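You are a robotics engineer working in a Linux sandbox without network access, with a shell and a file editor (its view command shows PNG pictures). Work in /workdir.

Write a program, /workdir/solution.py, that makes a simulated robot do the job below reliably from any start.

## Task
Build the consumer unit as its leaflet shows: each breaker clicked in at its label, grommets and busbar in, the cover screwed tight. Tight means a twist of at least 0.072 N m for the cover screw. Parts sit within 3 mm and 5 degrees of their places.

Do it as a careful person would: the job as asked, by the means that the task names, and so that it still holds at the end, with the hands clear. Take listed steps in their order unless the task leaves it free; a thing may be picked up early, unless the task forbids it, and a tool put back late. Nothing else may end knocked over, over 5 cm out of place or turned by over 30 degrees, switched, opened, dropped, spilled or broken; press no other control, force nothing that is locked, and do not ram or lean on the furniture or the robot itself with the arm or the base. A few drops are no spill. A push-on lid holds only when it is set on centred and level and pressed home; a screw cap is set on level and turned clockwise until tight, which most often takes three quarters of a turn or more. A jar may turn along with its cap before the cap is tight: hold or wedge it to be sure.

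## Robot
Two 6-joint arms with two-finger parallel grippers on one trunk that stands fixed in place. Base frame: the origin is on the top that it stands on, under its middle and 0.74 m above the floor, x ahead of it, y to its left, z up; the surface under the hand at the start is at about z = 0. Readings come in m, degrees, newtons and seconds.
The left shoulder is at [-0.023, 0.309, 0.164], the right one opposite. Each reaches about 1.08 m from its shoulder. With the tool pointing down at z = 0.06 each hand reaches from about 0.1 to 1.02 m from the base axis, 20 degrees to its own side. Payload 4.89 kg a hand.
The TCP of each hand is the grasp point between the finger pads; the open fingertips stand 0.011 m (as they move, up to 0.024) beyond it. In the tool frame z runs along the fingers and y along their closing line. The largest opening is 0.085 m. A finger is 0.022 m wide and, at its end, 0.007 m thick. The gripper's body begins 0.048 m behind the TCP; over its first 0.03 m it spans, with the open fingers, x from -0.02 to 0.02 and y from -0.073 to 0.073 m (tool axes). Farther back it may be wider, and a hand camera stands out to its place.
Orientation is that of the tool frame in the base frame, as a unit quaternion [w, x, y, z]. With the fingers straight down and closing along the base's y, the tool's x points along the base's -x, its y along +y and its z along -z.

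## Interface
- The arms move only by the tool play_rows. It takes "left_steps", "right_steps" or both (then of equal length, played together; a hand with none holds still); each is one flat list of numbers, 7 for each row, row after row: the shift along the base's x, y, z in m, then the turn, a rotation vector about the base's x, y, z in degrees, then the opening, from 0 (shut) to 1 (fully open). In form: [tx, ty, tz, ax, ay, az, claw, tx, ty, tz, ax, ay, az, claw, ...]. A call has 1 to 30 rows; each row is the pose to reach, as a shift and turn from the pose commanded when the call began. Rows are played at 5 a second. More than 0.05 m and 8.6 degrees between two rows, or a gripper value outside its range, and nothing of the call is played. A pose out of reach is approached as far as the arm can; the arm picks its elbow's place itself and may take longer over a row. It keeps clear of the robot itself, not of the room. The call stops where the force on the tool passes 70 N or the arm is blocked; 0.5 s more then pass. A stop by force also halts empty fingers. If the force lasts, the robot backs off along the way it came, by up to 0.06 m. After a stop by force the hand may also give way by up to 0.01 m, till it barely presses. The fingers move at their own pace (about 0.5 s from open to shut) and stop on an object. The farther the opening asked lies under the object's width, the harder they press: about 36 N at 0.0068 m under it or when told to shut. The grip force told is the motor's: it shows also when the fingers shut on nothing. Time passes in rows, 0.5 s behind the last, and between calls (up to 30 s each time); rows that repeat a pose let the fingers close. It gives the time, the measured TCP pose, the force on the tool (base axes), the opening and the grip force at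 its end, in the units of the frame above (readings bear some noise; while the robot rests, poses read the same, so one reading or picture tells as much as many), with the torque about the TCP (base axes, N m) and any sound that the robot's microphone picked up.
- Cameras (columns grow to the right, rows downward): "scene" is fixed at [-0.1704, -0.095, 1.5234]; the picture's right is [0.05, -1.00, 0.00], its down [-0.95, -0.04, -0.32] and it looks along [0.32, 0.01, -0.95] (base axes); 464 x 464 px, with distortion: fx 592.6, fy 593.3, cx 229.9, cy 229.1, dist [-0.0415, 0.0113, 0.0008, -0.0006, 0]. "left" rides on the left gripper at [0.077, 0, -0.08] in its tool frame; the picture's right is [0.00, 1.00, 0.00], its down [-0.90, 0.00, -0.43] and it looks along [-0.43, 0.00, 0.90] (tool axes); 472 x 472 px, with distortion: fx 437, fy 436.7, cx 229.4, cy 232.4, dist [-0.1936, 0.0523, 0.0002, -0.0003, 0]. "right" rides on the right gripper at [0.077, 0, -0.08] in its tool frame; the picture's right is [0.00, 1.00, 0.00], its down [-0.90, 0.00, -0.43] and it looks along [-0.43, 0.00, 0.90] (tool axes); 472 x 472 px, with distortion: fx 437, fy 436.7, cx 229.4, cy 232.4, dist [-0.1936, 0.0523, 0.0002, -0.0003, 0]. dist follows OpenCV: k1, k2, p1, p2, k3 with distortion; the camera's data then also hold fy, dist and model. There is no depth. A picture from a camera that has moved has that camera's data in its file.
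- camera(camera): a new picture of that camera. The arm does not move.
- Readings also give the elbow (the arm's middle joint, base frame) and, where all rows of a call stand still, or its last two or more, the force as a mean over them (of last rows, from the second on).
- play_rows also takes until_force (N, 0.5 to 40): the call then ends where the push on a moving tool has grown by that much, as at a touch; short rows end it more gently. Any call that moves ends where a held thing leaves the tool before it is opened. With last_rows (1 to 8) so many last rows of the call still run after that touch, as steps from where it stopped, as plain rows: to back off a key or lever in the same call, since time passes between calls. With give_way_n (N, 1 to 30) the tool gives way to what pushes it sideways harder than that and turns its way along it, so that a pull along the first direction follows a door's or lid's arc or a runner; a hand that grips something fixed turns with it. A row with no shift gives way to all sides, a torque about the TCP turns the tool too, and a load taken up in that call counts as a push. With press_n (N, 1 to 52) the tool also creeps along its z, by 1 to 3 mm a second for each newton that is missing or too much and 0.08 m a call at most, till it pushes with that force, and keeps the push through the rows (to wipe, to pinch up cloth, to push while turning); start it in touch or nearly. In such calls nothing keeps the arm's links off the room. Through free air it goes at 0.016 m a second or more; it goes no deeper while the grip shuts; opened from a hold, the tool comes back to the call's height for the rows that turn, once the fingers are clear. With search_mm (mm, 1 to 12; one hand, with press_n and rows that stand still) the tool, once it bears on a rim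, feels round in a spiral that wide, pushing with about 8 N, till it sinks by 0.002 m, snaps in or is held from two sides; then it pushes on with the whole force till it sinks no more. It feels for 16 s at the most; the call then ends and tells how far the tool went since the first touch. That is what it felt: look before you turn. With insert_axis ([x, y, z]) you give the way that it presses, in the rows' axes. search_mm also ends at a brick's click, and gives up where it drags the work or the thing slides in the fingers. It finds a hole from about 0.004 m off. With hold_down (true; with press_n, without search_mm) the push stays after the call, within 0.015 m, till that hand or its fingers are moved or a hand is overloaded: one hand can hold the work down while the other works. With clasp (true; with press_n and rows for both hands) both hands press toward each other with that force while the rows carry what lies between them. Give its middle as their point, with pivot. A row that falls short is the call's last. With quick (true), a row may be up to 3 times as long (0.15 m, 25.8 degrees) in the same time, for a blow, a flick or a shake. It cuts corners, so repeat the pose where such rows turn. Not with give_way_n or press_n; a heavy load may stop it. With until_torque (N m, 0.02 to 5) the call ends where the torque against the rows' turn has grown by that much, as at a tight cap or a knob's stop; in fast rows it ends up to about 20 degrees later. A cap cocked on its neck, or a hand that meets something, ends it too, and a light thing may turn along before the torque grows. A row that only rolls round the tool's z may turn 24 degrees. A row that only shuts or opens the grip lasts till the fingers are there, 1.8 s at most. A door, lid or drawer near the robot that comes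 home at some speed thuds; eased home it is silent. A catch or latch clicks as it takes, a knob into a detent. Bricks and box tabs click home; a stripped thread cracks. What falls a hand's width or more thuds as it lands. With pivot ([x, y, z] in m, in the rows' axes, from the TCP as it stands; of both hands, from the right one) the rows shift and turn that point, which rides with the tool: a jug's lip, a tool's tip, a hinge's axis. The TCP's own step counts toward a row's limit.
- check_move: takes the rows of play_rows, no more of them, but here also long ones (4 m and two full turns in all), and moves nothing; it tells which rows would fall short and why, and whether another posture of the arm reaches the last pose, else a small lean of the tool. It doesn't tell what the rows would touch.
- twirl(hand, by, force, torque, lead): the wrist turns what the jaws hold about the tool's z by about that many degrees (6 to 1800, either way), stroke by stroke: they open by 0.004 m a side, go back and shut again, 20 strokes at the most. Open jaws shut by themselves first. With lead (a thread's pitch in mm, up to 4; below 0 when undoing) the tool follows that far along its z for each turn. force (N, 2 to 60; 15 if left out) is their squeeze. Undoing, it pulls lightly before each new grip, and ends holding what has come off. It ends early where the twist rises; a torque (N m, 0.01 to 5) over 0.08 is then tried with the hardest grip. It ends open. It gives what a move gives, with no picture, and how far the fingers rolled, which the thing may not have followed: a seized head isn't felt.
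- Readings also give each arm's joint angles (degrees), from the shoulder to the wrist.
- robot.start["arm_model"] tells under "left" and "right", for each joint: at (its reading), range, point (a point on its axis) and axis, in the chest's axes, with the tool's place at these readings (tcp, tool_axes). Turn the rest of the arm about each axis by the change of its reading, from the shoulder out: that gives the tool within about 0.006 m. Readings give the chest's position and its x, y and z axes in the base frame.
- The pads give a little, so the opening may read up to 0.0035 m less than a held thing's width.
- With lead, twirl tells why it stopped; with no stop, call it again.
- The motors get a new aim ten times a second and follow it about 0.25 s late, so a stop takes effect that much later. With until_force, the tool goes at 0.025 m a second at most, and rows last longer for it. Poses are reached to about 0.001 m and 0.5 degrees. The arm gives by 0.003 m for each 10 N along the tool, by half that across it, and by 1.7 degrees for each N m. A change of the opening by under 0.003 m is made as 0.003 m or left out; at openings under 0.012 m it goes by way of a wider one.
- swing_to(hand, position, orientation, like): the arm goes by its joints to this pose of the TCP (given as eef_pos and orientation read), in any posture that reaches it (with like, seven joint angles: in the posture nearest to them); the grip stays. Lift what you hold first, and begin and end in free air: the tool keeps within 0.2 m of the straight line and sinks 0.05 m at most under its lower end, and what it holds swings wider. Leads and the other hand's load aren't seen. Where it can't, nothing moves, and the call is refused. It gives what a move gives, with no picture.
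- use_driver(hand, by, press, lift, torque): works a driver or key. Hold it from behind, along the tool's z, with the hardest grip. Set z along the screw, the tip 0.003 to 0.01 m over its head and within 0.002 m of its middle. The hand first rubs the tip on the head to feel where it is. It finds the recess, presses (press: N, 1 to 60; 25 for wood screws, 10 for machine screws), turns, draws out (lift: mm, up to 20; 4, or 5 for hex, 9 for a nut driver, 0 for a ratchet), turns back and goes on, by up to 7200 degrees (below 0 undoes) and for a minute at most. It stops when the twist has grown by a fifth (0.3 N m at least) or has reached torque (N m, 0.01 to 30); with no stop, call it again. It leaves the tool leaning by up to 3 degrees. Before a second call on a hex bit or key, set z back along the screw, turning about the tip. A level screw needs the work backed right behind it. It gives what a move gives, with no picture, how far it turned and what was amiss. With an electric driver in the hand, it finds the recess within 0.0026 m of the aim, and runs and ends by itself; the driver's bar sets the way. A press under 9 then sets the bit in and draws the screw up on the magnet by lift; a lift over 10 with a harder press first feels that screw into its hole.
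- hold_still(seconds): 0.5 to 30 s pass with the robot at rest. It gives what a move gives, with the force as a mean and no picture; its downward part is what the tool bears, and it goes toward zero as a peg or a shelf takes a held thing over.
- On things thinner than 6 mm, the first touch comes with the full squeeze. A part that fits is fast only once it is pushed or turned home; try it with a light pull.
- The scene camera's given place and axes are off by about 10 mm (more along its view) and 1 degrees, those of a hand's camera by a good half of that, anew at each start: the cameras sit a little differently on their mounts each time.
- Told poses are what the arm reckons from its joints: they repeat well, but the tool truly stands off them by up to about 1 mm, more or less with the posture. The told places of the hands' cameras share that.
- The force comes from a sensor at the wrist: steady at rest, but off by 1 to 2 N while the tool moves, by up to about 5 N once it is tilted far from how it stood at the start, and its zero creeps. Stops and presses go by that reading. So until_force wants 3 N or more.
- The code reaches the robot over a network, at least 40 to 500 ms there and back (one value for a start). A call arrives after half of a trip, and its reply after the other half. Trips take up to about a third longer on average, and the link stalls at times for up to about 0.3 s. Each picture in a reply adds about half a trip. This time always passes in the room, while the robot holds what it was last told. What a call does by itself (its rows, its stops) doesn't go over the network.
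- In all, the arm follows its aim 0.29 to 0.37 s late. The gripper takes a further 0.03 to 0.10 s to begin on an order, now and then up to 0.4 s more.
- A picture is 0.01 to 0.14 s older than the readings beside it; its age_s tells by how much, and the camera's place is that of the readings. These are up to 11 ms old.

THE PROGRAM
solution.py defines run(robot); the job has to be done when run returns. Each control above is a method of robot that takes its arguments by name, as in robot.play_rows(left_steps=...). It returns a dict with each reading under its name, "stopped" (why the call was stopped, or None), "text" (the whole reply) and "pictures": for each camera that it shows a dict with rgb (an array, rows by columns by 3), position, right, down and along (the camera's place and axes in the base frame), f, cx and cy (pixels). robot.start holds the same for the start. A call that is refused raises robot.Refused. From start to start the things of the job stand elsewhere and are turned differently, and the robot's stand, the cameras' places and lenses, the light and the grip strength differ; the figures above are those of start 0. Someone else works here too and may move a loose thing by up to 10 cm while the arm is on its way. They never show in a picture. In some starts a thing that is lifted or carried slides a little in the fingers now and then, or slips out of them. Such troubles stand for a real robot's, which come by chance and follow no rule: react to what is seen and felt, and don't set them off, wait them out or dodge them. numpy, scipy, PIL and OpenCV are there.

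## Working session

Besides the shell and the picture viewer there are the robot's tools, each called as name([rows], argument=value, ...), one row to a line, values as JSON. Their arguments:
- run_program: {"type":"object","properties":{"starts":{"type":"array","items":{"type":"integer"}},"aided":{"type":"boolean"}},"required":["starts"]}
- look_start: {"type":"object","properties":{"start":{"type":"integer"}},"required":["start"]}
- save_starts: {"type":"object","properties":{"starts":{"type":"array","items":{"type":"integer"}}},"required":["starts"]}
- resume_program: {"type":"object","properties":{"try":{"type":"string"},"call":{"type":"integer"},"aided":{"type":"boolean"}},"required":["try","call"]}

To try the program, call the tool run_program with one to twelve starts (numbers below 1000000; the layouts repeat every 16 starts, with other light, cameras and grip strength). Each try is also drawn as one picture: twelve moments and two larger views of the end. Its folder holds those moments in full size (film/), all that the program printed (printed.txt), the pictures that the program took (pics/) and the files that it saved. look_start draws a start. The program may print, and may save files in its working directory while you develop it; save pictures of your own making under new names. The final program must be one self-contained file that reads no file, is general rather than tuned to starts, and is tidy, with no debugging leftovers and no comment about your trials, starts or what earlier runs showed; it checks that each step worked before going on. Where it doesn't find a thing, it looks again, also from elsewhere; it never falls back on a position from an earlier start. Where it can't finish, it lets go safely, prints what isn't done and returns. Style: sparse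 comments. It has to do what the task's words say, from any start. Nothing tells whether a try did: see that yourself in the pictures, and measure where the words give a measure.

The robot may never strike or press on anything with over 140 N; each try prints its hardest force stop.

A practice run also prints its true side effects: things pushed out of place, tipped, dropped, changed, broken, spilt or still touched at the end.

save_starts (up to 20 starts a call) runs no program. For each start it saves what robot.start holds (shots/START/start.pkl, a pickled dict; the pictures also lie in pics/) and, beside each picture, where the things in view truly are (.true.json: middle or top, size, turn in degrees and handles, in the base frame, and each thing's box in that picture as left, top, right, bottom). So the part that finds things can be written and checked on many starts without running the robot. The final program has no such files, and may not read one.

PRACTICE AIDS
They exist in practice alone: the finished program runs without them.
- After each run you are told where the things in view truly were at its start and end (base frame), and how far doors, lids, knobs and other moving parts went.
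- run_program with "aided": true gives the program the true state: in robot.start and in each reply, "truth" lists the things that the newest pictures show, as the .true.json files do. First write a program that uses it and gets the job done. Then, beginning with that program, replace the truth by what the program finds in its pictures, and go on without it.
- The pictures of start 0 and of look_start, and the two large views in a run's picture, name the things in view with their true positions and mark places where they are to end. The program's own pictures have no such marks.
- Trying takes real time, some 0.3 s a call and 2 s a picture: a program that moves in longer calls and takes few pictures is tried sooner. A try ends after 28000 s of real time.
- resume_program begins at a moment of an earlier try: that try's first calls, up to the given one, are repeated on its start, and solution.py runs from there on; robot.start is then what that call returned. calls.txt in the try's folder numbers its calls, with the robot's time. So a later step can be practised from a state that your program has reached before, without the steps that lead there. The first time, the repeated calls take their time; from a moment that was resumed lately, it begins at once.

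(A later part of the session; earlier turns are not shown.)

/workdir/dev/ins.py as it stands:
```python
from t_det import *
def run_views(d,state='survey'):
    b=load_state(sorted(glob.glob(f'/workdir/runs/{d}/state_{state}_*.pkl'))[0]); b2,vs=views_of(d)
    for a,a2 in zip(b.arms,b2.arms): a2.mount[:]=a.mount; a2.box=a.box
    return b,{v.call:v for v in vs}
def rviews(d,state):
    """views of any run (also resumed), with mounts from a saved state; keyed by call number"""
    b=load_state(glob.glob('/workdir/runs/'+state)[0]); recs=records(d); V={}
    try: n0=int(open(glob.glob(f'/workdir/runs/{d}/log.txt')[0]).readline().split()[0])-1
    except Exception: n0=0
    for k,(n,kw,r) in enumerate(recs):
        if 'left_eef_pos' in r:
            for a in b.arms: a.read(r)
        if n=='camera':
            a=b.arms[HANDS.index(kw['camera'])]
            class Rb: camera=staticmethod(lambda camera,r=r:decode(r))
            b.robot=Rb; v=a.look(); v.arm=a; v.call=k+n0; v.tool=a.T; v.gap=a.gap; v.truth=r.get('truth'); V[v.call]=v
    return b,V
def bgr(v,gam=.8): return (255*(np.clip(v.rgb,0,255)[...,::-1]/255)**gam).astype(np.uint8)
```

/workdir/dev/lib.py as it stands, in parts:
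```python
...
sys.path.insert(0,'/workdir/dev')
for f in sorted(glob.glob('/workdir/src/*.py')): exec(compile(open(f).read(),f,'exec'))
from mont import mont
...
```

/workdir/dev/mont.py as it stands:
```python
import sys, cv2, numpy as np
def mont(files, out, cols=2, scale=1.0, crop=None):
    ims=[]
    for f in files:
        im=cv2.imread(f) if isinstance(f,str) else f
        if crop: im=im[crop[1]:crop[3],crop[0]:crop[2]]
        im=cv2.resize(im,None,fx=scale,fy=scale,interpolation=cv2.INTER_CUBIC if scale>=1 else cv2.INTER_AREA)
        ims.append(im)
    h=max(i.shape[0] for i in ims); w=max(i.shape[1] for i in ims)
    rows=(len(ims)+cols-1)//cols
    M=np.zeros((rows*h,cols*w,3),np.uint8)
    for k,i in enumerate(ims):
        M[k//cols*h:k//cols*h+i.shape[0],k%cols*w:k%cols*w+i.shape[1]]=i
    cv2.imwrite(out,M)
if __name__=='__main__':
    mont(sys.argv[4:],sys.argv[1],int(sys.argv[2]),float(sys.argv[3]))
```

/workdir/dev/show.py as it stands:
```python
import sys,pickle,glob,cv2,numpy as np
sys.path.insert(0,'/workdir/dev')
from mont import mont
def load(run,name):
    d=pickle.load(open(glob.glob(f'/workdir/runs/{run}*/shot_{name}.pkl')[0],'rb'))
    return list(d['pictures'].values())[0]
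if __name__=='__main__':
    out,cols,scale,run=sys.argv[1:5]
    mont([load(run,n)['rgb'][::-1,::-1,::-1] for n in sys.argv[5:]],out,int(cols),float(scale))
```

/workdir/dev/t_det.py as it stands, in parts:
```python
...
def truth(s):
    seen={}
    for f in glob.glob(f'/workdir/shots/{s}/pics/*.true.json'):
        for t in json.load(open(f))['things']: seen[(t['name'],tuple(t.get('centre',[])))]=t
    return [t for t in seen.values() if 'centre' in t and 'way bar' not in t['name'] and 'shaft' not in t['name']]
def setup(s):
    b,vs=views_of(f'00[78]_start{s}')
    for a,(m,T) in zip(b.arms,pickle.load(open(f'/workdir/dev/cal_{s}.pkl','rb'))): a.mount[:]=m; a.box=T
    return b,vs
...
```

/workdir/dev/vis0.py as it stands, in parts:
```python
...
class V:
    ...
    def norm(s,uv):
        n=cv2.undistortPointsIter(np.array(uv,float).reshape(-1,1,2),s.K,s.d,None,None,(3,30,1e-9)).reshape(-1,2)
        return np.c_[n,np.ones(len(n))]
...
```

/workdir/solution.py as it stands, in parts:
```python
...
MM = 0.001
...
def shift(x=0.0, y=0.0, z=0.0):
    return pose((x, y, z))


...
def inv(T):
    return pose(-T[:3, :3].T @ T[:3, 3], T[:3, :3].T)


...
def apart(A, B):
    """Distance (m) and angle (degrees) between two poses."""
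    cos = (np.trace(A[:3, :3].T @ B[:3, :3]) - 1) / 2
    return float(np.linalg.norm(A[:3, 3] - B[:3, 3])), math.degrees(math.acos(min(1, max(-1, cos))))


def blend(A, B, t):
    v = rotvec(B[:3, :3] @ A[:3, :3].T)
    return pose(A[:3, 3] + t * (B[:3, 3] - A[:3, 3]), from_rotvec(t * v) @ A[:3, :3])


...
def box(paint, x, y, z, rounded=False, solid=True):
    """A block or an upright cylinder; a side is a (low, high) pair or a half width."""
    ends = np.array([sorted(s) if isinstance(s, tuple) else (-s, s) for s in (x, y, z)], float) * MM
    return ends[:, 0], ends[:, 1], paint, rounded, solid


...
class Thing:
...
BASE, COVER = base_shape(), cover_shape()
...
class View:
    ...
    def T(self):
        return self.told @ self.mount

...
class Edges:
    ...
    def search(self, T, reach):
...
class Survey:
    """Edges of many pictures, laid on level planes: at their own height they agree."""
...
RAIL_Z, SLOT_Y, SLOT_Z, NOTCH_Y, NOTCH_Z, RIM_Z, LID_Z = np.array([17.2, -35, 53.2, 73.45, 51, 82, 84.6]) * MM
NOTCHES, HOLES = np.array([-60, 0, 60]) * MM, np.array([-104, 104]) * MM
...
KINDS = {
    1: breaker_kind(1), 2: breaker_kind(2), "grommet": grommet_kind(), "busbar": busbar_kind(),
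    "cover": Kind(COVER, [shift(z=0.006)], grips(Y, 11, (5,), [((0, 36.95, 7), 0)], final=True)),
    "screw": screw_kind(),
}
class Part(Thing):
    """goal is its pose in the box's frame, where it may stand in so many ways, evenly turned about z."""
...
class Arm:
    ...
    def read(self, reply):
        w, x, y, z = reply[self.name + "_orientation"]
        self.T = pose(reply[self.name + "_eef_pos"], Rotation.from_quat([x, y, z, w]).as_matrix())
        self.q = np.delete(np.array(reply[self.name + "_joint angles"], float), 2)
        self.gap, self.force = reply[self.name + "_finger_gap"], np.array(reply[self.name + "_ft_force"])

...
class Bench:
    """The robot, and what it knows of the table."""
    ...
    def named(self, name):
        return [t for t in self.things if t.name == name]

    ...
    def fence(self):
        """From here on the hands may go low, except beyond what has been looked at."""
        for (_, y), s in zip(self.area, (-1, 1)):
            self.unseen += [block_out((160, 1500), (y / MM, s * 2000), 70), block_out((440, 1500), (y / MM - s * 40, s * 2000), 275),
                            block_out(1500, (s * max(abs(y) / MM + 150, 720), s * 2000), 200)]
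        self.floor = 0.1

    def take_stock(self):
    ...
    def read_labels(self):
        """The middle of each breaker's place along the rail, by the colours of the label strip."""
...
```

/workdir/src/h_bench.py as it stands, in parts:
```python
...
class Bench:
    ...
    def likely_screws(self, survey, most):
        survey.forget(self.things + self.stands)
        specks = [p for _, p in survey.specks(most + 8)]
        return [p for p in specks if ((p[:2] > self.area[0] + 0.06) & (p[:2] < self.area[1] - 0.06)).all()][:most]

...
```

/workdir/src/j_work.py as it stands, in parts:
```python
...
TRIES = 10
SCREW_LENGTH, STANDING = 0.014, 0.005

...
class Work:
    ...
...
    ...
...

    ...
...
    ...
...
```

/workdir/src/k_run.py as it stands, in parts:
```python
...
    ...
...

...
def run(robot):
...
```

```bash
                arm.straight(tool @ shift(z=-0.06))
            if arm.touch(tool @ shift(z=-back), 6):
                raise Astray(f"something is in the way of the {part.name}")
        if screw:
            arm.settle(shift(z=0.003) @ tool)
            arm.touch(shift(z=-0.004) @ tool, 3, 0.001)
        note("down", (arm.T - tool)[:3, 3] / MM, apart(arm.T, tool)[1])
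        held = inv(shift(z=screw * (tool - arm.T)[2, 3]) @ arm.T) @ part.T
        arm.grip(0)
        note("gap", arm.gap, grip.width)
        if abs(arm.gap - grip.width) > 0.003:
            arm.grip(grip.opening)
            raise Astray(f"the fingers missed the {part.name}")
        arm.load, arm.way_out = Thing(part.name, part.shape, held), hoist(part.shape, part.T, arm.T)
        self.bench.things.remove(part)
        arm.straight(arm.way_out)
        return True

    def check_hold(self, arm, view):
        """Corrects the load's place in the hand."""
        axes, shape = arm.T[:3, :3], arm.load.shape
        if shape is SCREW:
            head = carry(arm.held, 0.002 * Z)
            poses = [nudge(arm.held, spread((0, 0, 0), (0, pitch, yaw)), head, axes)
                     for pitch in range(-24, 25, 4) for yaw in range(-18, 19, 2)]
            T, score = match_screw(poses, lattice(2, 0.25, *axes.T[:2]), [view])
        else:
            def from_(T, sigma):
                return fit(shape, T, [view], sigma, axes, WIDE[1:], pivot=arm.T[:3, 3], slack=0)

            T, score, _ = from_(arm.held, FIRM)
            slips = [(0, 0, 0)] + [(x, z, a) for x in (-5, 0, 5) for z in (0, 5) for a in (-10, 0, 10) if score < 0.55]
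            slid = max((from_(nudge(arm.held, spread((x, 0, z), (0, a, 0)), arm.T[:3, 3], axes), SLIPPED) for x, z, a in slips),
                       key=lambda f: f[1])
            note("   firm", score, "slid", slid[1], slid[2], (inv(arm.T) @ slid[0] - arm.load.T)[:3, 3] / MM)
            if slid[1] > score + 0.05:
                T, score = slid[:2]
        held = inv(arm.T) @ T
        note("in hand", score, (held - arm.load.T)[:3, 3] / MM, np.degrees(rotvec(held[:3, :3] @ arm.load.T[:3, :3].T)))
        if score < 0.4:
            raise Trouble(f"can't see how the {arm.load.name} is held")
        arm.load.T = held

    def box_from(self, arm, view):
        """The box's pose as this arm has it in its present posture."""
        others = self.bench.besides(self.bench.box) + ([Thing("load", arm.load.shape, arm.held)] if arm.load else [])
        T, score, count = fit(BASE, arm.box, [view], FIXED, reaches=(8, 5, 3, 2), others=others, slack=0)
        note("box", score, count, (inv(arm.box) @ T)[:3, 3] / MM)
        return T if score > 0.5 and count > 30 else arm.box

    def let_go(self, part, move):
        arm = move.arm
        part.T, arm.load = arm.held, None
        self.bench.things.append(part)
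        arm.grip(move.grip.opening)
        arm.way_out = approach(arm.T)
        arm.straight(arm.way_out)

    def carry_to(self, part, move, T):
        arm = move.arm
        arm.travel(arm.chain.ik(hoist(part.shape, T, T @ move.grip.T)))
        arm.way_out = arm.T

    def set_down(self, part, move):
        arm = move.arm
        self.carry_to(part, move, move.target)
        if part.shape is not SCREW:
            with contextlib.suppress(Trouble):
                self.check_hold(arm, arm.look())
        tool = move.target @ inv(arm.load.T)
        if arm.touch(shift(z=0.012) @ tool):
            self.bench.unseen.append(Thing("unseen", tube(30, arm.held[2, 3] / MM), pose(move.target[:3, 3] * [1, 1, 0])))
            raise Trouble("the place on the table isn't free")
        arm.touch(shift(z=-0.008) @ tool, 3, 0.001)
        note("set", (arm.T - tool)[:3, 3] / MM)
        self.let_go(part, move)
        part.T = move.target

    def aim(self, part, move):
        """Looks at the load and the box; gives the load's place in the box, as this arm has it."""
        arm, grip = move.arm, move.grip
        view = arm.look()
        self.check_hold(arm, view)
        far, angle = apart(arm.load.T, inv(grip.T))
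        as_held = Grip(inv(arm.load.T), grip.width, grip.opening, 0, True)
        if (far > 0.004 or angle > 5) and Planner(self.bench, part).cost(arm, as_held, self.bench.box.T @ move.target, SQUEEZE) == np.inf:
            raise Trouble(f"the {part.name} has slid in the fingers")
        return self.box_from(arm, view)

    def seat(self, part, move, fitting):
        arm = move.arm
        self.carry_to(part, move, arm.box @ shift(fitting.way[0, 0]) @ move.target)
        for attempt in range(4):
            box = self.aim(part, move)
            tool, arm.heard = box @ move.target @ inv(arm.load.T), ""

            def at(point):
                return pose(box[:3, :3] @ point) @ tool

            def height():
                return (arm.T - tool)[2, 3]

            if not any(arm.touch(at(point)) for point in fitting.way):
                arm.touch(at(-0.004 * Z), 5, 0.002)
            note("touch", (arm.T - tool)[:3, 3] / MM, arm.force)
            if fitting.caught < height() < fitting.way[-1, 2]:
                arm.press(9, search_mm=2 + attempt)
                note("search", (arm.T - tool)[:3, 3] / MM, arm.force)
                if 0.003 < height() < fitting.caught:
                    arm.touch(shift(z=-0.004 - height()) @ arm.T, 8, 0.002)
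                    note("on", (arm.T - tool)[:3, 3] / MM, arm.force)
            if height() < fitting.caught:
                arm.press(fitting.force + 2 * attempt)
                note("press", (arm.T - tool)[:3, 3] / MM, arm.force, arm.heard)
                if height() < 0.0025 and (not fitting.clicks or "snap" in arm.heard or self.is_fast(arm)):
                    self.let_go(part, move)
                    return self.confirm(part, move)
            arm.straight(arm.way_out, 0.01)
        raise Trouble(f"the {part.name} won't go in")

    def is_fast(self, arm):
        """Tries the load with a light pull."""
        start = arm.T
        fast = arm.touch(shift(z=0.003) @ start, 3, 0.0005)
        note("fast", fast, (arm.T - start)[:3, 3] / MM)
        return fast

    def confirm(self, part, move):
        """Sees that the part has stayed in its place."""
        arm, bench = move.arm, self.bench
        part.T = bench.box.T @ move.target
        for attempt in range(3):
            view = arm.look_at(part.middle, 0.2 + 0.05 * attempt, angles((20, 35))) if attempt else arm.look()
            if view is None:
                continue
            goal, others = self.box_from(arm, view) @ move.target, bench.besides(part)
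            if part.shape is SCREW:
                T, score = match_screw([goal], lattice(2, 0.4, Z, view.T[:3, 0]), [view])
                count = 50
            else:
                T, score, count = fit(part.shape, goal, [view], spread((2, 2, 2), (2, 2, 2)), others=others, slack=0)
            far, angle = apart(T, goal)
            note("seated", score, count, (inv(goal) @ T)[:3, 3] / MM, angle)
            if score > 0.52 and count > 20 and far < 0.003 and angle < 4:
                part.done = True
                return
        raise Astray(f"the {part.name} isn't in its place")

    def stand_in_hole(self, screw, move):
        """Feels for the hole with the screw's tip, each time where it is likeliest."""
        arm = move.arm
        self.carry_to(screw, move, arm.box @ move.target)
        for _ in range(3):
            tool = self.aim(screw, move) @ move.target @ inv(arm.load.T)
            on_lid, offsets = shift(z=SCREW_LENGTH - STANDING) @ tool, lattice(4, 0.2)
            belief = np.exp(-0.5 * (offsets ** 2).sum(1) / 0.0012 ** 2)
            for _ in range(12):
                offset = offsets[ndimage.gaussian_filter(belief.reshape(41, 41), 2.5).argmax()]
                arm.settle(pose(offset + 0.004 * Z) @ on_lid)
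                arm.touch(pose(offset - 0.012 * Z) @ on_lid, 3, 0.001)
                reached = (arm.T - on_lid)[:3, 3]
                note("probe", offset[:2] / MM, reached / MM)
                if reached[2] < -0.0062:
                    self.let_go(screw, move)
                    return self.confirm(screw, move)
                miss = np.linalg.norm((offsets - reached)[:, :2], axis=1)
                in_thread, in_lid = (1 / (1 + np.exp((miss - radius) / 0.00015)) for radius in (0.0006, 0.0015))
                belief *= 0.04 + (in_lid - in_thread if reached[2] < -0.0017 else 1 - in_lid)
                arm.straight(shift(z=0.006 - reached[2]) @ arm.T, 0.004)
            arm.straight(arm.way_out)
        raise Trouble("the screw doesn't find its hole")

    def plan(self, part, places, failed):
        """The next move: of this part, or else of a neighbour that is in its way."""
        bench = self.bench
        for margins in (USUAL, SQUEEZE):
            if move := Planner(bench, part).next_move(places, margins, failed):
                return part, move
        loose = [t for t in bench.besides(part) if isinstance(t, Part) and t.kind.grips and not t.done and t.name != "driver"]
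        for neighbour in sorted(loose, key=lambda t: np.linalg.norm(t.middle - part.middle))[:4]:
            planner = Planner(bench, neighbour)
            if Planner(bench, part, [neighbour]).next_move(places, USUAL):
                bench.unseen.append(Thing("unseen", tube(110, 1), pose(part.middle * [1, 1, 0])))
                move = planner.to_table(planner.rests()[0], planner.starts(USUAL))
                bench.unseen.pop()
                if move:
                    return neighbour, move
        raise Trouble(f"no hand can get at the {part.name}")

    def recover(self, part, move, trouble):
        """Gets the hand clear and empty, and finds out where the part is."""
        arm = move.arm
        for _ in range(3):
            try:
                if arm.load and arm.gap < 0.003:
                    part.T, arm.load = arm.held, None
                if arm.way_out is not None:
                    arm.play(line(arm.T, arm.way_out, 0.01))
                if arm.load:
                    self.put_away(part, move)
                break
            except Trouble as again:
                note("again", again)
                trouble = again
        if isinstance(trouble, Astray):
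            self.bench.search(part)

    def put_away(self, part, move):
        if part.name == "driver":
            return self.return_driver(part, move)
        planner = Planner(self.bench, part)
        for rest in planner.rests():
            if down := planner.to_table(rest, [(0, move.arm, move.grip)]):
                return self.set_down(part, down)
        raise Trouble(f"there is no place for the {part.name}")

    def persist(self, part, places, finish):
        """Brings the part to one of the places, by way of the table if need be, and has finish do the rest."""
        failed, last = [], None
        for _ in range(TRIES):
            thing, move = self.plan(part, places, failed)
            note("plan", thing.name, move.arm.name, move.final, move.cost, downward(move.grip, thing.T))
            try:
                if not self.take(thing, move):
                    move.arm.straight(move.arm.way_out)
                elif move.final:
                    finish(part, move)
                    return move
                else:
                    self.set_down(thing, move)
            except Trouble as trouble:
                note("TROUBLE", trouble)
                failed, last = failed + [(move.arm, move.grip)] * (not isinstance(trouble, Astray)), trouble
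                self.recover(thing, move, trouble)
        raise Trouble(str(last or f"the {part.name} can't be gripped as needed"))

    def install(self, part, places, fitting=None):
        """Puts the part in one of the places, and strikes that one from the list."""
        finish = functools.partial(self.seat, fitting=fitting) if fitting else self.stand_in_hole
        move = self.persist(part, places, finish)
        places[:] = [place for place in places if apart(place, move.target)[0] > MM]

    def drive(self, driver, move, screw):
        arm, head = move.arm, inv(self.bench.box.T) @ screw.T
        place = pose(head[:3, 3] + 0.01 * Z)
        ends = Planner(self.bench, driver).endings([place], [(arm, move.grip)])
        if not ends:
            raise Trouble("the driver can't be brought to the screw")
        end = min(ends, key=lambda m: m.cost + apart(arm.held, arm.box @ m.target)[1] / 200)
        self.carry_to(driver, end, arm.box @ end.target)
        for dx, dy in ((0, 0), (0, 0), (2, 0), (-2, 0), (0, 2), (0, -2)):
            tool = shift(dx * MM, dy * MM) @ self.aim(driver, end) @ end.target @ inv(arm.load.T)
            arm.touch(tool)
            arm.heard = ""
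            reply = arm.call("use_driver", hand=arm.name, by=5400, press=10, lift=4, torque=TIGHT_NM)
            sunk = (tool - arm.T)[2, 3]
            note("drive", reply["stopped"], arm.heard, (arm.T - tool)[:3, 3] / MM)
            arm.straight(shift(z=0.012) @ arm.T, 0.005)
            arm.straight(arm.way_out)
            if "twist" in str(reply["stopped"]) and sunk > 0.0115:
                return
        raise Trouble("a screw won't go tight")

    def return_driver(self, driver, move):
        arm = move.arm
        self.carry_to(driver, move, driver.T)
        for attempt in range(3):
            self.check_hold(arm, arm.look())
            tool = driver.T @ inv(arm.load.T)
            arm.touch(shift(z=-0.004) @ tool)
            note("home", (arm.T - tool)[:3, 3] / MM)
            if (arm.T - tool)[2, 3] > 0.05:
                arm.press(6, search_mm=3 + attempt)
                arm.touch(shift(z=(tool - arm.T)[2, 3] - 0.004) @ arm.T)
                note("home", (arm.T - tool)[:3, 3] / MM)
            if (arm.T - tool)[2, 3] < 0.006:
                return self.let_go(driver, move)
            arm.straight(arm.way_out)
        raise Trouble("the driver won't go into its block")

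    def tighten(self, screws):
        loose = list(screws)

        def finish(driver, move):
            while loose:
                self.drive(driver, move, loose[0])
                loose.pop(0)
            self.return_driver(driver, move)

        self.persist(self.bench.named("driver")[0], [shift(z=LID_Z + 0.015)], finish)

    def clear_hands(self):
        for arm in self.bench.arms:
            with contextlib.suppress(Trouble):
                if arm.load:
                    arm.touch(shift(z=-arm.held[2, 3] - 0.005) @ arm.T)
                    arm.load = None
                    arm.grip(min(arm.gap + 0.016, FULL_GAP))
                    arm.straight(approach(arm.T))
                if not arm.parked:
                    arm.travel(PARKED)
EOF
cat > src/k_run.py <<'EOF'


# ---------------------------------------------------------------- the job

TIGHT_NM = 0.1


def steps(bench):
    """The leaflet's steps in their order, as (what is to be done, how)."""
    work, screws = Work(bench), [Part("screw", 24) for _ in HOLES]
    notches = [shift(x, NOTCH_Y, NOTCH_Z) for x in NOTCHES]
    holes = [shift(x, 0, LID_Z + STANDING) for x in HOLES]

    def grommet():
        part = next(t for t in bench.named("grommet") if not t.done)
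        work.install(part, notches, Fitting([(0, 0, 35)], 26, 24))

    def breaker(name):
        x = bench.labels[name]
        over = 69 if x > 0.07 else 11
        work.install(bench.named(name)[0], [shift(x, 0, RAIL_Z)], Fitting([(2, 0, over), (0, 0, over - 1)], 3.3, 22, True))

    def busbar():
        ways = [bench.labels[name] for paint, (name, width) in BREAKERS.items() if width == 1 and paint != "white"]
        x = np.mean(ways) + np.sign(bench.labels[BREAKERS["black"][0]] - np.mean(ways)) * 0.009
        work.install(bench.named("busbar")[0], [shift(x, SLOT_Y, SLOT_Z)], Fitting([(0, 0, 13)], 6, 24))

    def cover():
        work.install(bench.named("cover")[0], [shift(z=RIM_Z)], Fitting([(0, 0, 18)], 3, 8))

    def screw(part):
        bench.search(part)
        work.install(part, holes)

    return ([("finding the parts", bench.survey)] + [(f"grommet {k + 1}", grommet) for k in range(3)]
            + [(name, functools.partial(breaker, name)) for name, _ in BREAKERS.values()]
            + [("busbar", busbar), ("cover", cover)]
            + [(f"screw {k + 1}", functools.partial(screw, part)) for k, part in enumerate(screws)]
            + [("tightening the screws", lambda: work.tighten(screws))])


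def run(robot):
    bench = Bench(robot)
    to_do = steps(bench)
    try:
        while to_do:
            to_do[0][1]()
            to_do.pop(0)
        print("The consumer unit is built.")
    except (Trouble, robot.Refused) as trouble:
        print(f"Stopped: {trouble}. Not done: {', '.join(name for name, _ in to_do)}.")
    Work(bench).clear_hands()
EOF
sed -i 's/^import functools/import contextlib\nimport functools/' src/a_geom.py; ls src
```

```text
a_geom.py
b_shapes.py
c_view.py
d_room.py
e_find.py
e_screw.py
f_parts.py
g_arm.py
h_bench.py
i_plan.py
j_work.py
k_run.py
```

```bash
cd /workdir; python3 - <<'EOF'
def sub(f,a,b):
    s=open('/workdir/src/'+f).read(); assert s.count(a)==1,(f,a,s.count(a)); open('/workdir/src/'+f,'w').write(s.replace(a,b))
f='j_work.py'
sub(f,'''        """Puts the part in one of the places, and strikes that one from the list."""
        finish = functools.partial(self.seat, fitting=fitting) if fitting else self.stand_in_hole
        move = self.persist(part, places, finish)
        places[:] = [place for place in places if apart(place, move.target)[0] > MM]
''','''        """Puts the part in whichever of the places is free and handiest."""
        taken = [inv(self.bench.box.T) @ t.T for t in self.bench.named(part.name) if t.done]
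        free = [place for place in places if all(apart(place, T)[0] > MM for T in taken)]
        self.persist(part, free, functools.partial(self.seat, fitting=fitting) if fitting else self.stand_in_hole)
''')
sub(f,'''                    finish(part, move)
                    return move
''','''                    return finish(part, move)
''')
sub(f,'''    def tighten(self, screws):
        loose = list(screws)
''','''    def tighten(self):
        loose = self.bench.named("screw")
''')
sub(f,'SCREW_LENGTH, STANDING = 0.014, 0.005','SCREW_LENGTH, STANDING, TIGHT_NM = 0.014, 0.005, 0.1')
f='k_run.py'
sub(f,'TIGHT_NM = 0.1\n\n\n','')
sub(f,'''    work, screws = Work(bench), [Part("screw", 24) for _ in HOLES]
    notches = [shift(x, NOTCH_Y, NOTCH_Z) for x in NOTCHES]
    holes = [shift(x, 0, LID_Z + STANDING) for x in HOLES]
''','''    work = Work(bench)
''')
sub(f,'work.install(part, notches, ','work.install(part, [shift(x, NOTCH_Y, NOTCH_Z) for x in NOTCHES], ')
sub(f,'''    def screw(part):
        bench.search(part)
        work.install(part, holes)
''','''    def screw():
        part = Part("screw", 24)
        bench.search(part)
        work.install(part, [shift(x, 0, LID_Z + STANDING) for x in HOLES])
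''')
sub(f,'''            + [("busbar", busbar), ("cover", cover)]
            + [(f"screw {k + 1}", functools.partial(screw, part)) for k, part in enumerate(screws)]
            + [("tightening the screws", lambda: work.tighten(screws))])''','''            + [("busbar", busbar), ("cover", cover), ("screw 1", screw), ("screw 2", screw), ("tightening", work.tighten)])''')
EOF
cat > dev/rec.py <<'EOF'


# ---- development only: recording
import pickle, time, sys, traceback, glob, os
class Rec:
    def __init__(s, robot, n=0):
        s.r, s.start, s.Refused, s.n = robot, robot.start, robot.Refused, n
        s.f = open('rec.pkl', 'ab'); s.put('start', {}, robot.start); s.log = open('log.txt', 'a'); s.clock = 0; s.truth = robot.start.get('truth')
    def put(s, name, kw, reply):
        r = dict(reply)
        if r.get('pictures'): r['pictures'] = {k: dict(p, rgb=cv2.imencode('.png', np.asarray(p['rgb']))[1]) for k, p in r['pictures'].items()}
        pickle.dump((name, kw, r), s.f); s.f.flush()
    def __getattr__(s, name):
        if name.startswith('__'): raise AttributeError(name)
        def call(**kw):
            s.n += 1
            try: reply = getattr(s.r, name)(**kw)
            except s.Refused as e:
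                s.put(name, kw, {'refused': str(e)}); print(s.n, name, 'REFUSED', e, file=s.log, flush=True); raise
            s.put(name, kw, reply); s.clock = reply.get('clock', s.clock); s.truth = reply.get('truth') or s.truth
            h = next((k[:-6] for k in kw if k.endswith('_steps')), kw.get('hand', kw.get('camera')))
            o = {k: v for k, v in kw.items() if not k.endswith('_steps')}
            t = reply['text']; t = t.split('chest axes')[-1].split('\n', 1)[1:] if 'chest axes' in t else [t]
            print(s.n, s.clock, name, h, len(kw.get(f'{h}_steps', [])) // 7, o, reply.get(f'{h}_eef_pos', ''), reply.get(f'{h}_ft_force', ''), reply.get(f'{h}_finger_gap', ''), ' | '.join(t).replace('\n', ' | ')[:600], file=s.log, flush=True)
            return reply
        return call
def save_state(bench, name):
    r = bench.robot; bench.robot = None
    class P(pickle.Pickler):
        def persistent_id(s, o):
            if isinstance(o, type) and o.__name__ in globals() and globals()[o.__name__] is o: return ('g', o.__name__)
            if isinstance(o, Kind): return ('k', next(k for k, v in KINDS.items() if v is o))
            if isinstance(o, Shape):
                for k, v in globals().items():
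                    if v is o: return ('g', k)
    with open('state_%s_%d.pkl' % (name, r.n), 'wb') as f: P(f).dump(bench)
    bench.robot = r
def load_state(path):
    class U(pickle.Unpickler):
        def persistent_load(s, p): return KINDS[p[1]] if p[0] == 'k' else globals()[p[1]]
    return U(open(path, 'rb')).load()
REC = [None]
def note(*a):
    f = lambda x: np.round(x, 1 if np.abs(x).max() > 3 else 2).tolist() if isinstance(x, np.ndarray) else round(float(x), 4 if abs(x) < .1 else 2) if isinstance(x, (float, np.floating)) else str(x)[:90]
    if REC[0] is not None:
        with open('notes.txt', 'a') as h: print(getattr(REC[0], 'n', ''), *map(f, a), file=h)
def resume(robot, path):
    """continue from a saved state"""
    path = glob.glob('/workdir/runs/' + path)[0]
    r = REC[0] = Rec(robot, int(path.split('_')[-1][:-4])); b = load_state(path); b.robot = r
    for a in b.arms: a.read(robot.start)
    return r, b
def true_of(r, name, p):
    return min((t for t in r.truth or [] if t['name'] == name), key=lambda t: np.linalg.norm(t['centre'] - p), default=None)
def devrun(robot, path=None, last=99):
    t = time.time()
    if path: r, b = resume(robot, path); first = int(path.split('state_')[1].split('_')[0]) + 1
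    else: r = REC[0] = Rec(robot); b = Bench(r); first = 0
    try:
        for k, (name, step) in list(enumerate(steps(b)))[first:last + 1]:
            note('==', k, name, round(r.clock), round(time.time() - t)); step(); save_state(b, '%02d' % k)
        note('== DONE', round(r.clock), round(time.time() - t), round(time.process_time()))
    except (Trouble, robot.Refused) as e: note('== FAILED', name, e); print('FAILED', name, e)
    except Exception: note('== CRASH'); open('crash.txt', 'w').write(traceback.format_exc()); print(traceback.format_exc()[-200:]); return
    if last == 99: Work(b).clear_hands()
EOF
cat > dev/mk.sh <<'EOF'
#!/bin/bash
# mk.sh [state path] [last step]
cd /workdir
cat src/*.py dev/rec.py > solution.py
if [ -f "$1" ]; then cat "$@" >> solution.py; else
echo "def run(robot): devrun(robot, '$1' or None, ${2:-99})" >> solution.py; fi
python3 -c "import ast;ast.parse(open('solution.py').read())"
EOF
cat > dev/t_inv2.py <<'EOF'
from ins import *
for s in map(int,sys.argv[1:]):
    b,vs=setup(s); t=time.time(); tr=truth(s)
    b.box=Thing('box',BASE,blend(b.arms[0].box,b.arms[1].box,.5)); b.things=[b.box]; b.centre=b.box.T[:3,3]*[1,1,0]
    b.area=np.array([(-0.06,b.centre[1]-0.58),(0.67,b.centre[1]+0.62)])
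    S=Survey(vs,*b.area); b.take_stock(S,False,True); b.specks=b.likely_screws(S,4); b.labels=b.read_labels(vs); b.fence()
    err=[]
    for p in b.things:
        if isinstance(p,Part) and p.kind.grips and p.name!='driver':
            k=min(tr,key=lambda q:np.linalg.norm(q['centre']-p.middle)); d=np.linalg.norm(k['centre']-p.middle)
            if d>.004 or p.name not in k['name']: err.append((p.name,k['name'],round(d*1000)))
    sc=[k for k in tr if k['name']=='cover screw']
    print(s,[p.name for p in b.lost],err,[min([round(np.linalg.norm(k['centre']-p)*1000) for k in sc],default='?') for p in b.specks],len(sc),round(time.time()-t),flush=True)
    b.robot=type('R',(),{'n':0}); os.chdir('/workdir/dev'); save_state(b,f'inv{s}')
EOF
cd dev; export OMP_NUM_THREADS=1 OPENBLAS_NUM_THREADS=1; (python3 t_inv2.py 0 1 2 3 4 5 6 7 > /tmp/a.txt 2>&1 &  python3 t_inv2.py 8 9 10 11 12 13 14 15 > /tmp/b.txt 2>&1; wait); cat /tmp/a.txt /tmp/b.txt
```

```text
Traceback (most recent call last):
  File "/workdir/dev/t_inv2.py", line 6, in <module>
    S=Survey(vs,*b.area); b.take_stock(S,False,True); b.specks=b.likely_screws(S,4); b.labels=b.read_labels(vs); b.fence()
                          ~~~~~~~~~~~~^^^^^^^^^^^^^^
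  File "/workdir/src/h_bench.py", line 135, in take_stock
    note("driver", score)
    ^^^^
NameError: name 'note' is not defined. Did you mean: 'None'?
Traceback (most recent call last):
  File "/workdir/dev/t_inv2.py", line 6, in <module>
    S=Survey(vs,*b.area); b.take_stock(S,False,True); b.specks=b.likely_screws(S,4); b.labels=b.read_labels(vs); b.fence()
                          ~~~~~~~~~~~~^^^^^^^^^^^^^^
  File "/workdir/src/h_bench.py", line 135, in take_stock
    note("driver", score)
    ^^^^
NameError: name 'note' is not defined. Did you mean: 'None'?
```

```bash
cd /workdir; ls; ls src dev; wc -l src/*; cat dev/lib.py; cat dev/t_inv2.py; cat dev/t_plan.py; cat dev/mk.sh
```

```text
dev
pics
runs
shots
solution.py
src
start0
v
dev:
cal0.pkl
cal0.py
cal_0.pkl
cal_1.pkl
cal_10.pkl
cal_11.pkl
cal_12.pkl
cal_13.pkl
cal_14.pkl
cal_15.pkl
cal_2.pkl
cal_3.pkl
cal_4.pkl
cal_5.pkl
cal_6.pkl
cal_7.pkl
cal_8.pkl
cal_9.pkl
e1.py
e2.py
e3.py
e4.py
e5.py
e6.py
e7.py
e8.py
e9.py
fake.py
fitself.py
ims0.pkl
ims1.pkl
ins.py
inv_0.pkl
inv_1.pkl
inv_10.pkl
inv_11.pkl
inv_12.pkl
inv_13.pkl
inv_14.pkl
inv_15.pkl
inv_2.pkl
inv_3.pkl
inv_4.pkl
inv_5.pkl
inv_6.pkl
inv_7.pkl
inv_8.pkl
inv_9.pkl
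lib.py
m2.py
m3.py
measure.py
mk.sh
models_p.py
mont.py
o1
o2
rec.py
replay.py
show.py
state_inv_0.pkl
state_inv_1.pkl
state_inv_10.pkl
state_inv_11.pkl
state_inv_12.pkl
state_inv_13.pkl
state_inv_14.pkl
state_inv_15.pkl
state_inv_2.pkl
state_inv_3.pkl
state_inv_4.pkl
state_inv_5.pkl
state_inv_6.pkl
state_inv_7.pkl
state_inv_8.pkl
state_inv_9.pkl
t_cal.py
t_det.py
t_det2.py
t_det3.py
t_foot.py
t_g1.py
t_inv.py
t_inv2.py
t_plan.py
t_s1.py
t_s2.py
t_s3.py
t_s4.py
t_screw.py
t_screw2.py
t_screw3.py
t_screw4.py
t_sfit.py
t_strip.py
t_sweep.py
t_v.py
t_why.py
t_x.py
tab.py
vis0.py
x0.py
x5.py

src:
a_geom.py
b_shapes.py
c_view.py
d_room.py
e_find.py
e_screw.py
f_parts.py
g_arm.py
h_bench.py
i_plan.py
j_work.py
k_run.py
  162 src/a_geom.py
  165 src/b_shapes.py
  219 src/c_view.py
  181 src/d_room.py
  225 src/e_find.py
   59 src/e_screw.py
  117 src/f_parts.py
  161 src/g_arm.py
  222 src/h_bench.py
  124 src/i_plan.py
  350 src/j_work.py
   46 src/k_run.py
 2031 total
import glob,pickle,sys,os
sys.path.insert(0,'/workdir/dev')
for f in sorted(glob.glob('/workdir/src/*.py')): exec(compile(open(f).read(),f,'exec'))
from mont import mont
from show import load
def draw(view,things,scale=3,reach=2,crop=True,others=(),gam=0.8,size=None):
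    im=(255*(np.clip(view.rgb,0,255)[...,::-1]/255)**gam).astype(np.uint8)
    pts=[]
    for shape,T in things:
        e=Edges(shape,T,view,others)
        if len(e):
            e.search(T,reach); m,w,_,_=e.match(T,1.6); pts+=list(zip(e.uv,w/e.weight))
    o=np.zeros(2)
    if crop and pts:
        U=np.array([p[0] for p in pts]); c=(U.min(0)+U.max(0))/2; h=(U.max(0)-U.min(0)).max()/2+12
        o=c-h; scale=(size or 450)/(2*h); n=int(size or 450)
    else: n=int(472*scale)
    im=cv2.warpAffine(im,np.array([[scale,0,-o[0]*scale],[0,scale,-o[1]*scale]]),(n,n),flags=cv2.INTER_CUBIC)
    for uv,w in pts: cv2.circle(im,tuple(int(x) for x in np.round((uv-o)*scale*16)),18,(0,int(255*min(1,2*w)),int(255*min(1,2-2*w))),-1,cv2.LINE_AA,4)
    return im
from ins import *
for s in map(int,sys.argv[1:]):
    b,vs=setup(s); t=time.time(); tr=truth(s)
    b.box=Thing('box',BASE,blend(b.arms[0].box,b.arms[1].box,.5)); b.things=[b.box]; b.centre=b.box.T[:3,3]*[1,1,0]
    b.area=np.array([(-0.06,b.centre[1]-0.58),(0.67,b.centre[1]+0.62)])
    S=Survey(vs,*b.area); b.take_stock(S,False,True); b.specks=b.likely_screws(S,4); b.labels=b.read_labels(vs); b.fence()
    err=[]
    for p in b.things:
        if isinstance(p,Part) and p.kind.grips and p.name!='driver':
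            k=min(tr,key=lambda q:np.linalg.norm(q['centre']-p.middle)); d=np.linalg.norm(k['centre']-p.middle)
            if d>.004 or p.name not in k['name']: err.append((p.name,k['name'],round(d*1000)))
    sc=[k for k in tr if k['name']=='cover screw']
    print(s,[p.name for p in b.lost],err,[min([round(np.linalg.norm(k['centre']-p)*1000) for k in sc],default='?') for p in b.specks],len(sc),round(time.time()-t),flush=True)
    b.robot=type('R',(),{'n':0}); os.chdir('/workdir/dev'); save_state(b,f'inv{s}')
from t_det import *
def fresh(s):
    b=load_state(f'/workdir/dev/state_inv_{s}.pkl')
    for t in b.things:
        if isinstance(t, Part) and hasattr(t, 'twins'): t.ways = 1 + t.twins
        if isinstance(t,Part): t.kind=KINDS[t.name] if t.name in KINDS else KINDS[1 if t.shape.bounds[1,0]<.01 else 2]
    b.unseen=b.unseen[:1]+[Thing('foot',FLANGE,pose(a.chain.base)) for a in b.arms]; b.fence()
    return b
def lean(g):
    a=round(math.degrees(math.acos(-g.T[2,2]))); return 'x z'[np.abs(g.T[:3,1]).argmax()].strip()+str(a or '')
def steps(b):
    L=b.labels; out=[]
    for g,x in zip(b.named('grommet'),NOTCHES): g.goal=shift(x,NOTCH_Y,NOTCH_Z); out.append(g)
    for n,x in L.items(): p=b.named(n)[0]; p.goal=shift(x,0,RAIL_Z); out.append(p)
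    p=b.named('busbar')[0]; p.goal=shift(.018,SLOT_Y,SLOT_Z); out.append(p)
    p=b.named('cover')[0]; p.goal=shift(z=RIM_Z); out.append(p)
    return out
if __name__=='__main__':
  for s in map(int,sys.argv[1:]):
    b=fresh(s); t=time.time(); o=[]
    for p in steps(b):
        w=p.name[:4]
        for k in range(3):
            m=Planner(b,p).next_move()
            if m is None: w+=':NONE'; break
            w+=f':{m.arm.name[0]}{lean(m.grip)}'+(f'({m.cost:.1f})' if m.final and m.cost>2.5 else '')
            if m.final: break
            p.T=m.target
        p.T=b.box.T@p.goal; o.append(w)
    print(s,' '.join(o),'%.0f s'%(time.time()-t),flush=True)
#!/bin/bash
# mk.sh [state path] [last step]
cd /workdir
cat src/*.py dev/rec.py > solution.py
if [ -f "$1" ]; then cat "$@" >> solution.py; else
echo "def run(robot): devrun(robot, '$1' or None, ${2:-99})" >> solution.py; fi
python3 -c "import ast;ast.parse(open('solution.py').read())"
```

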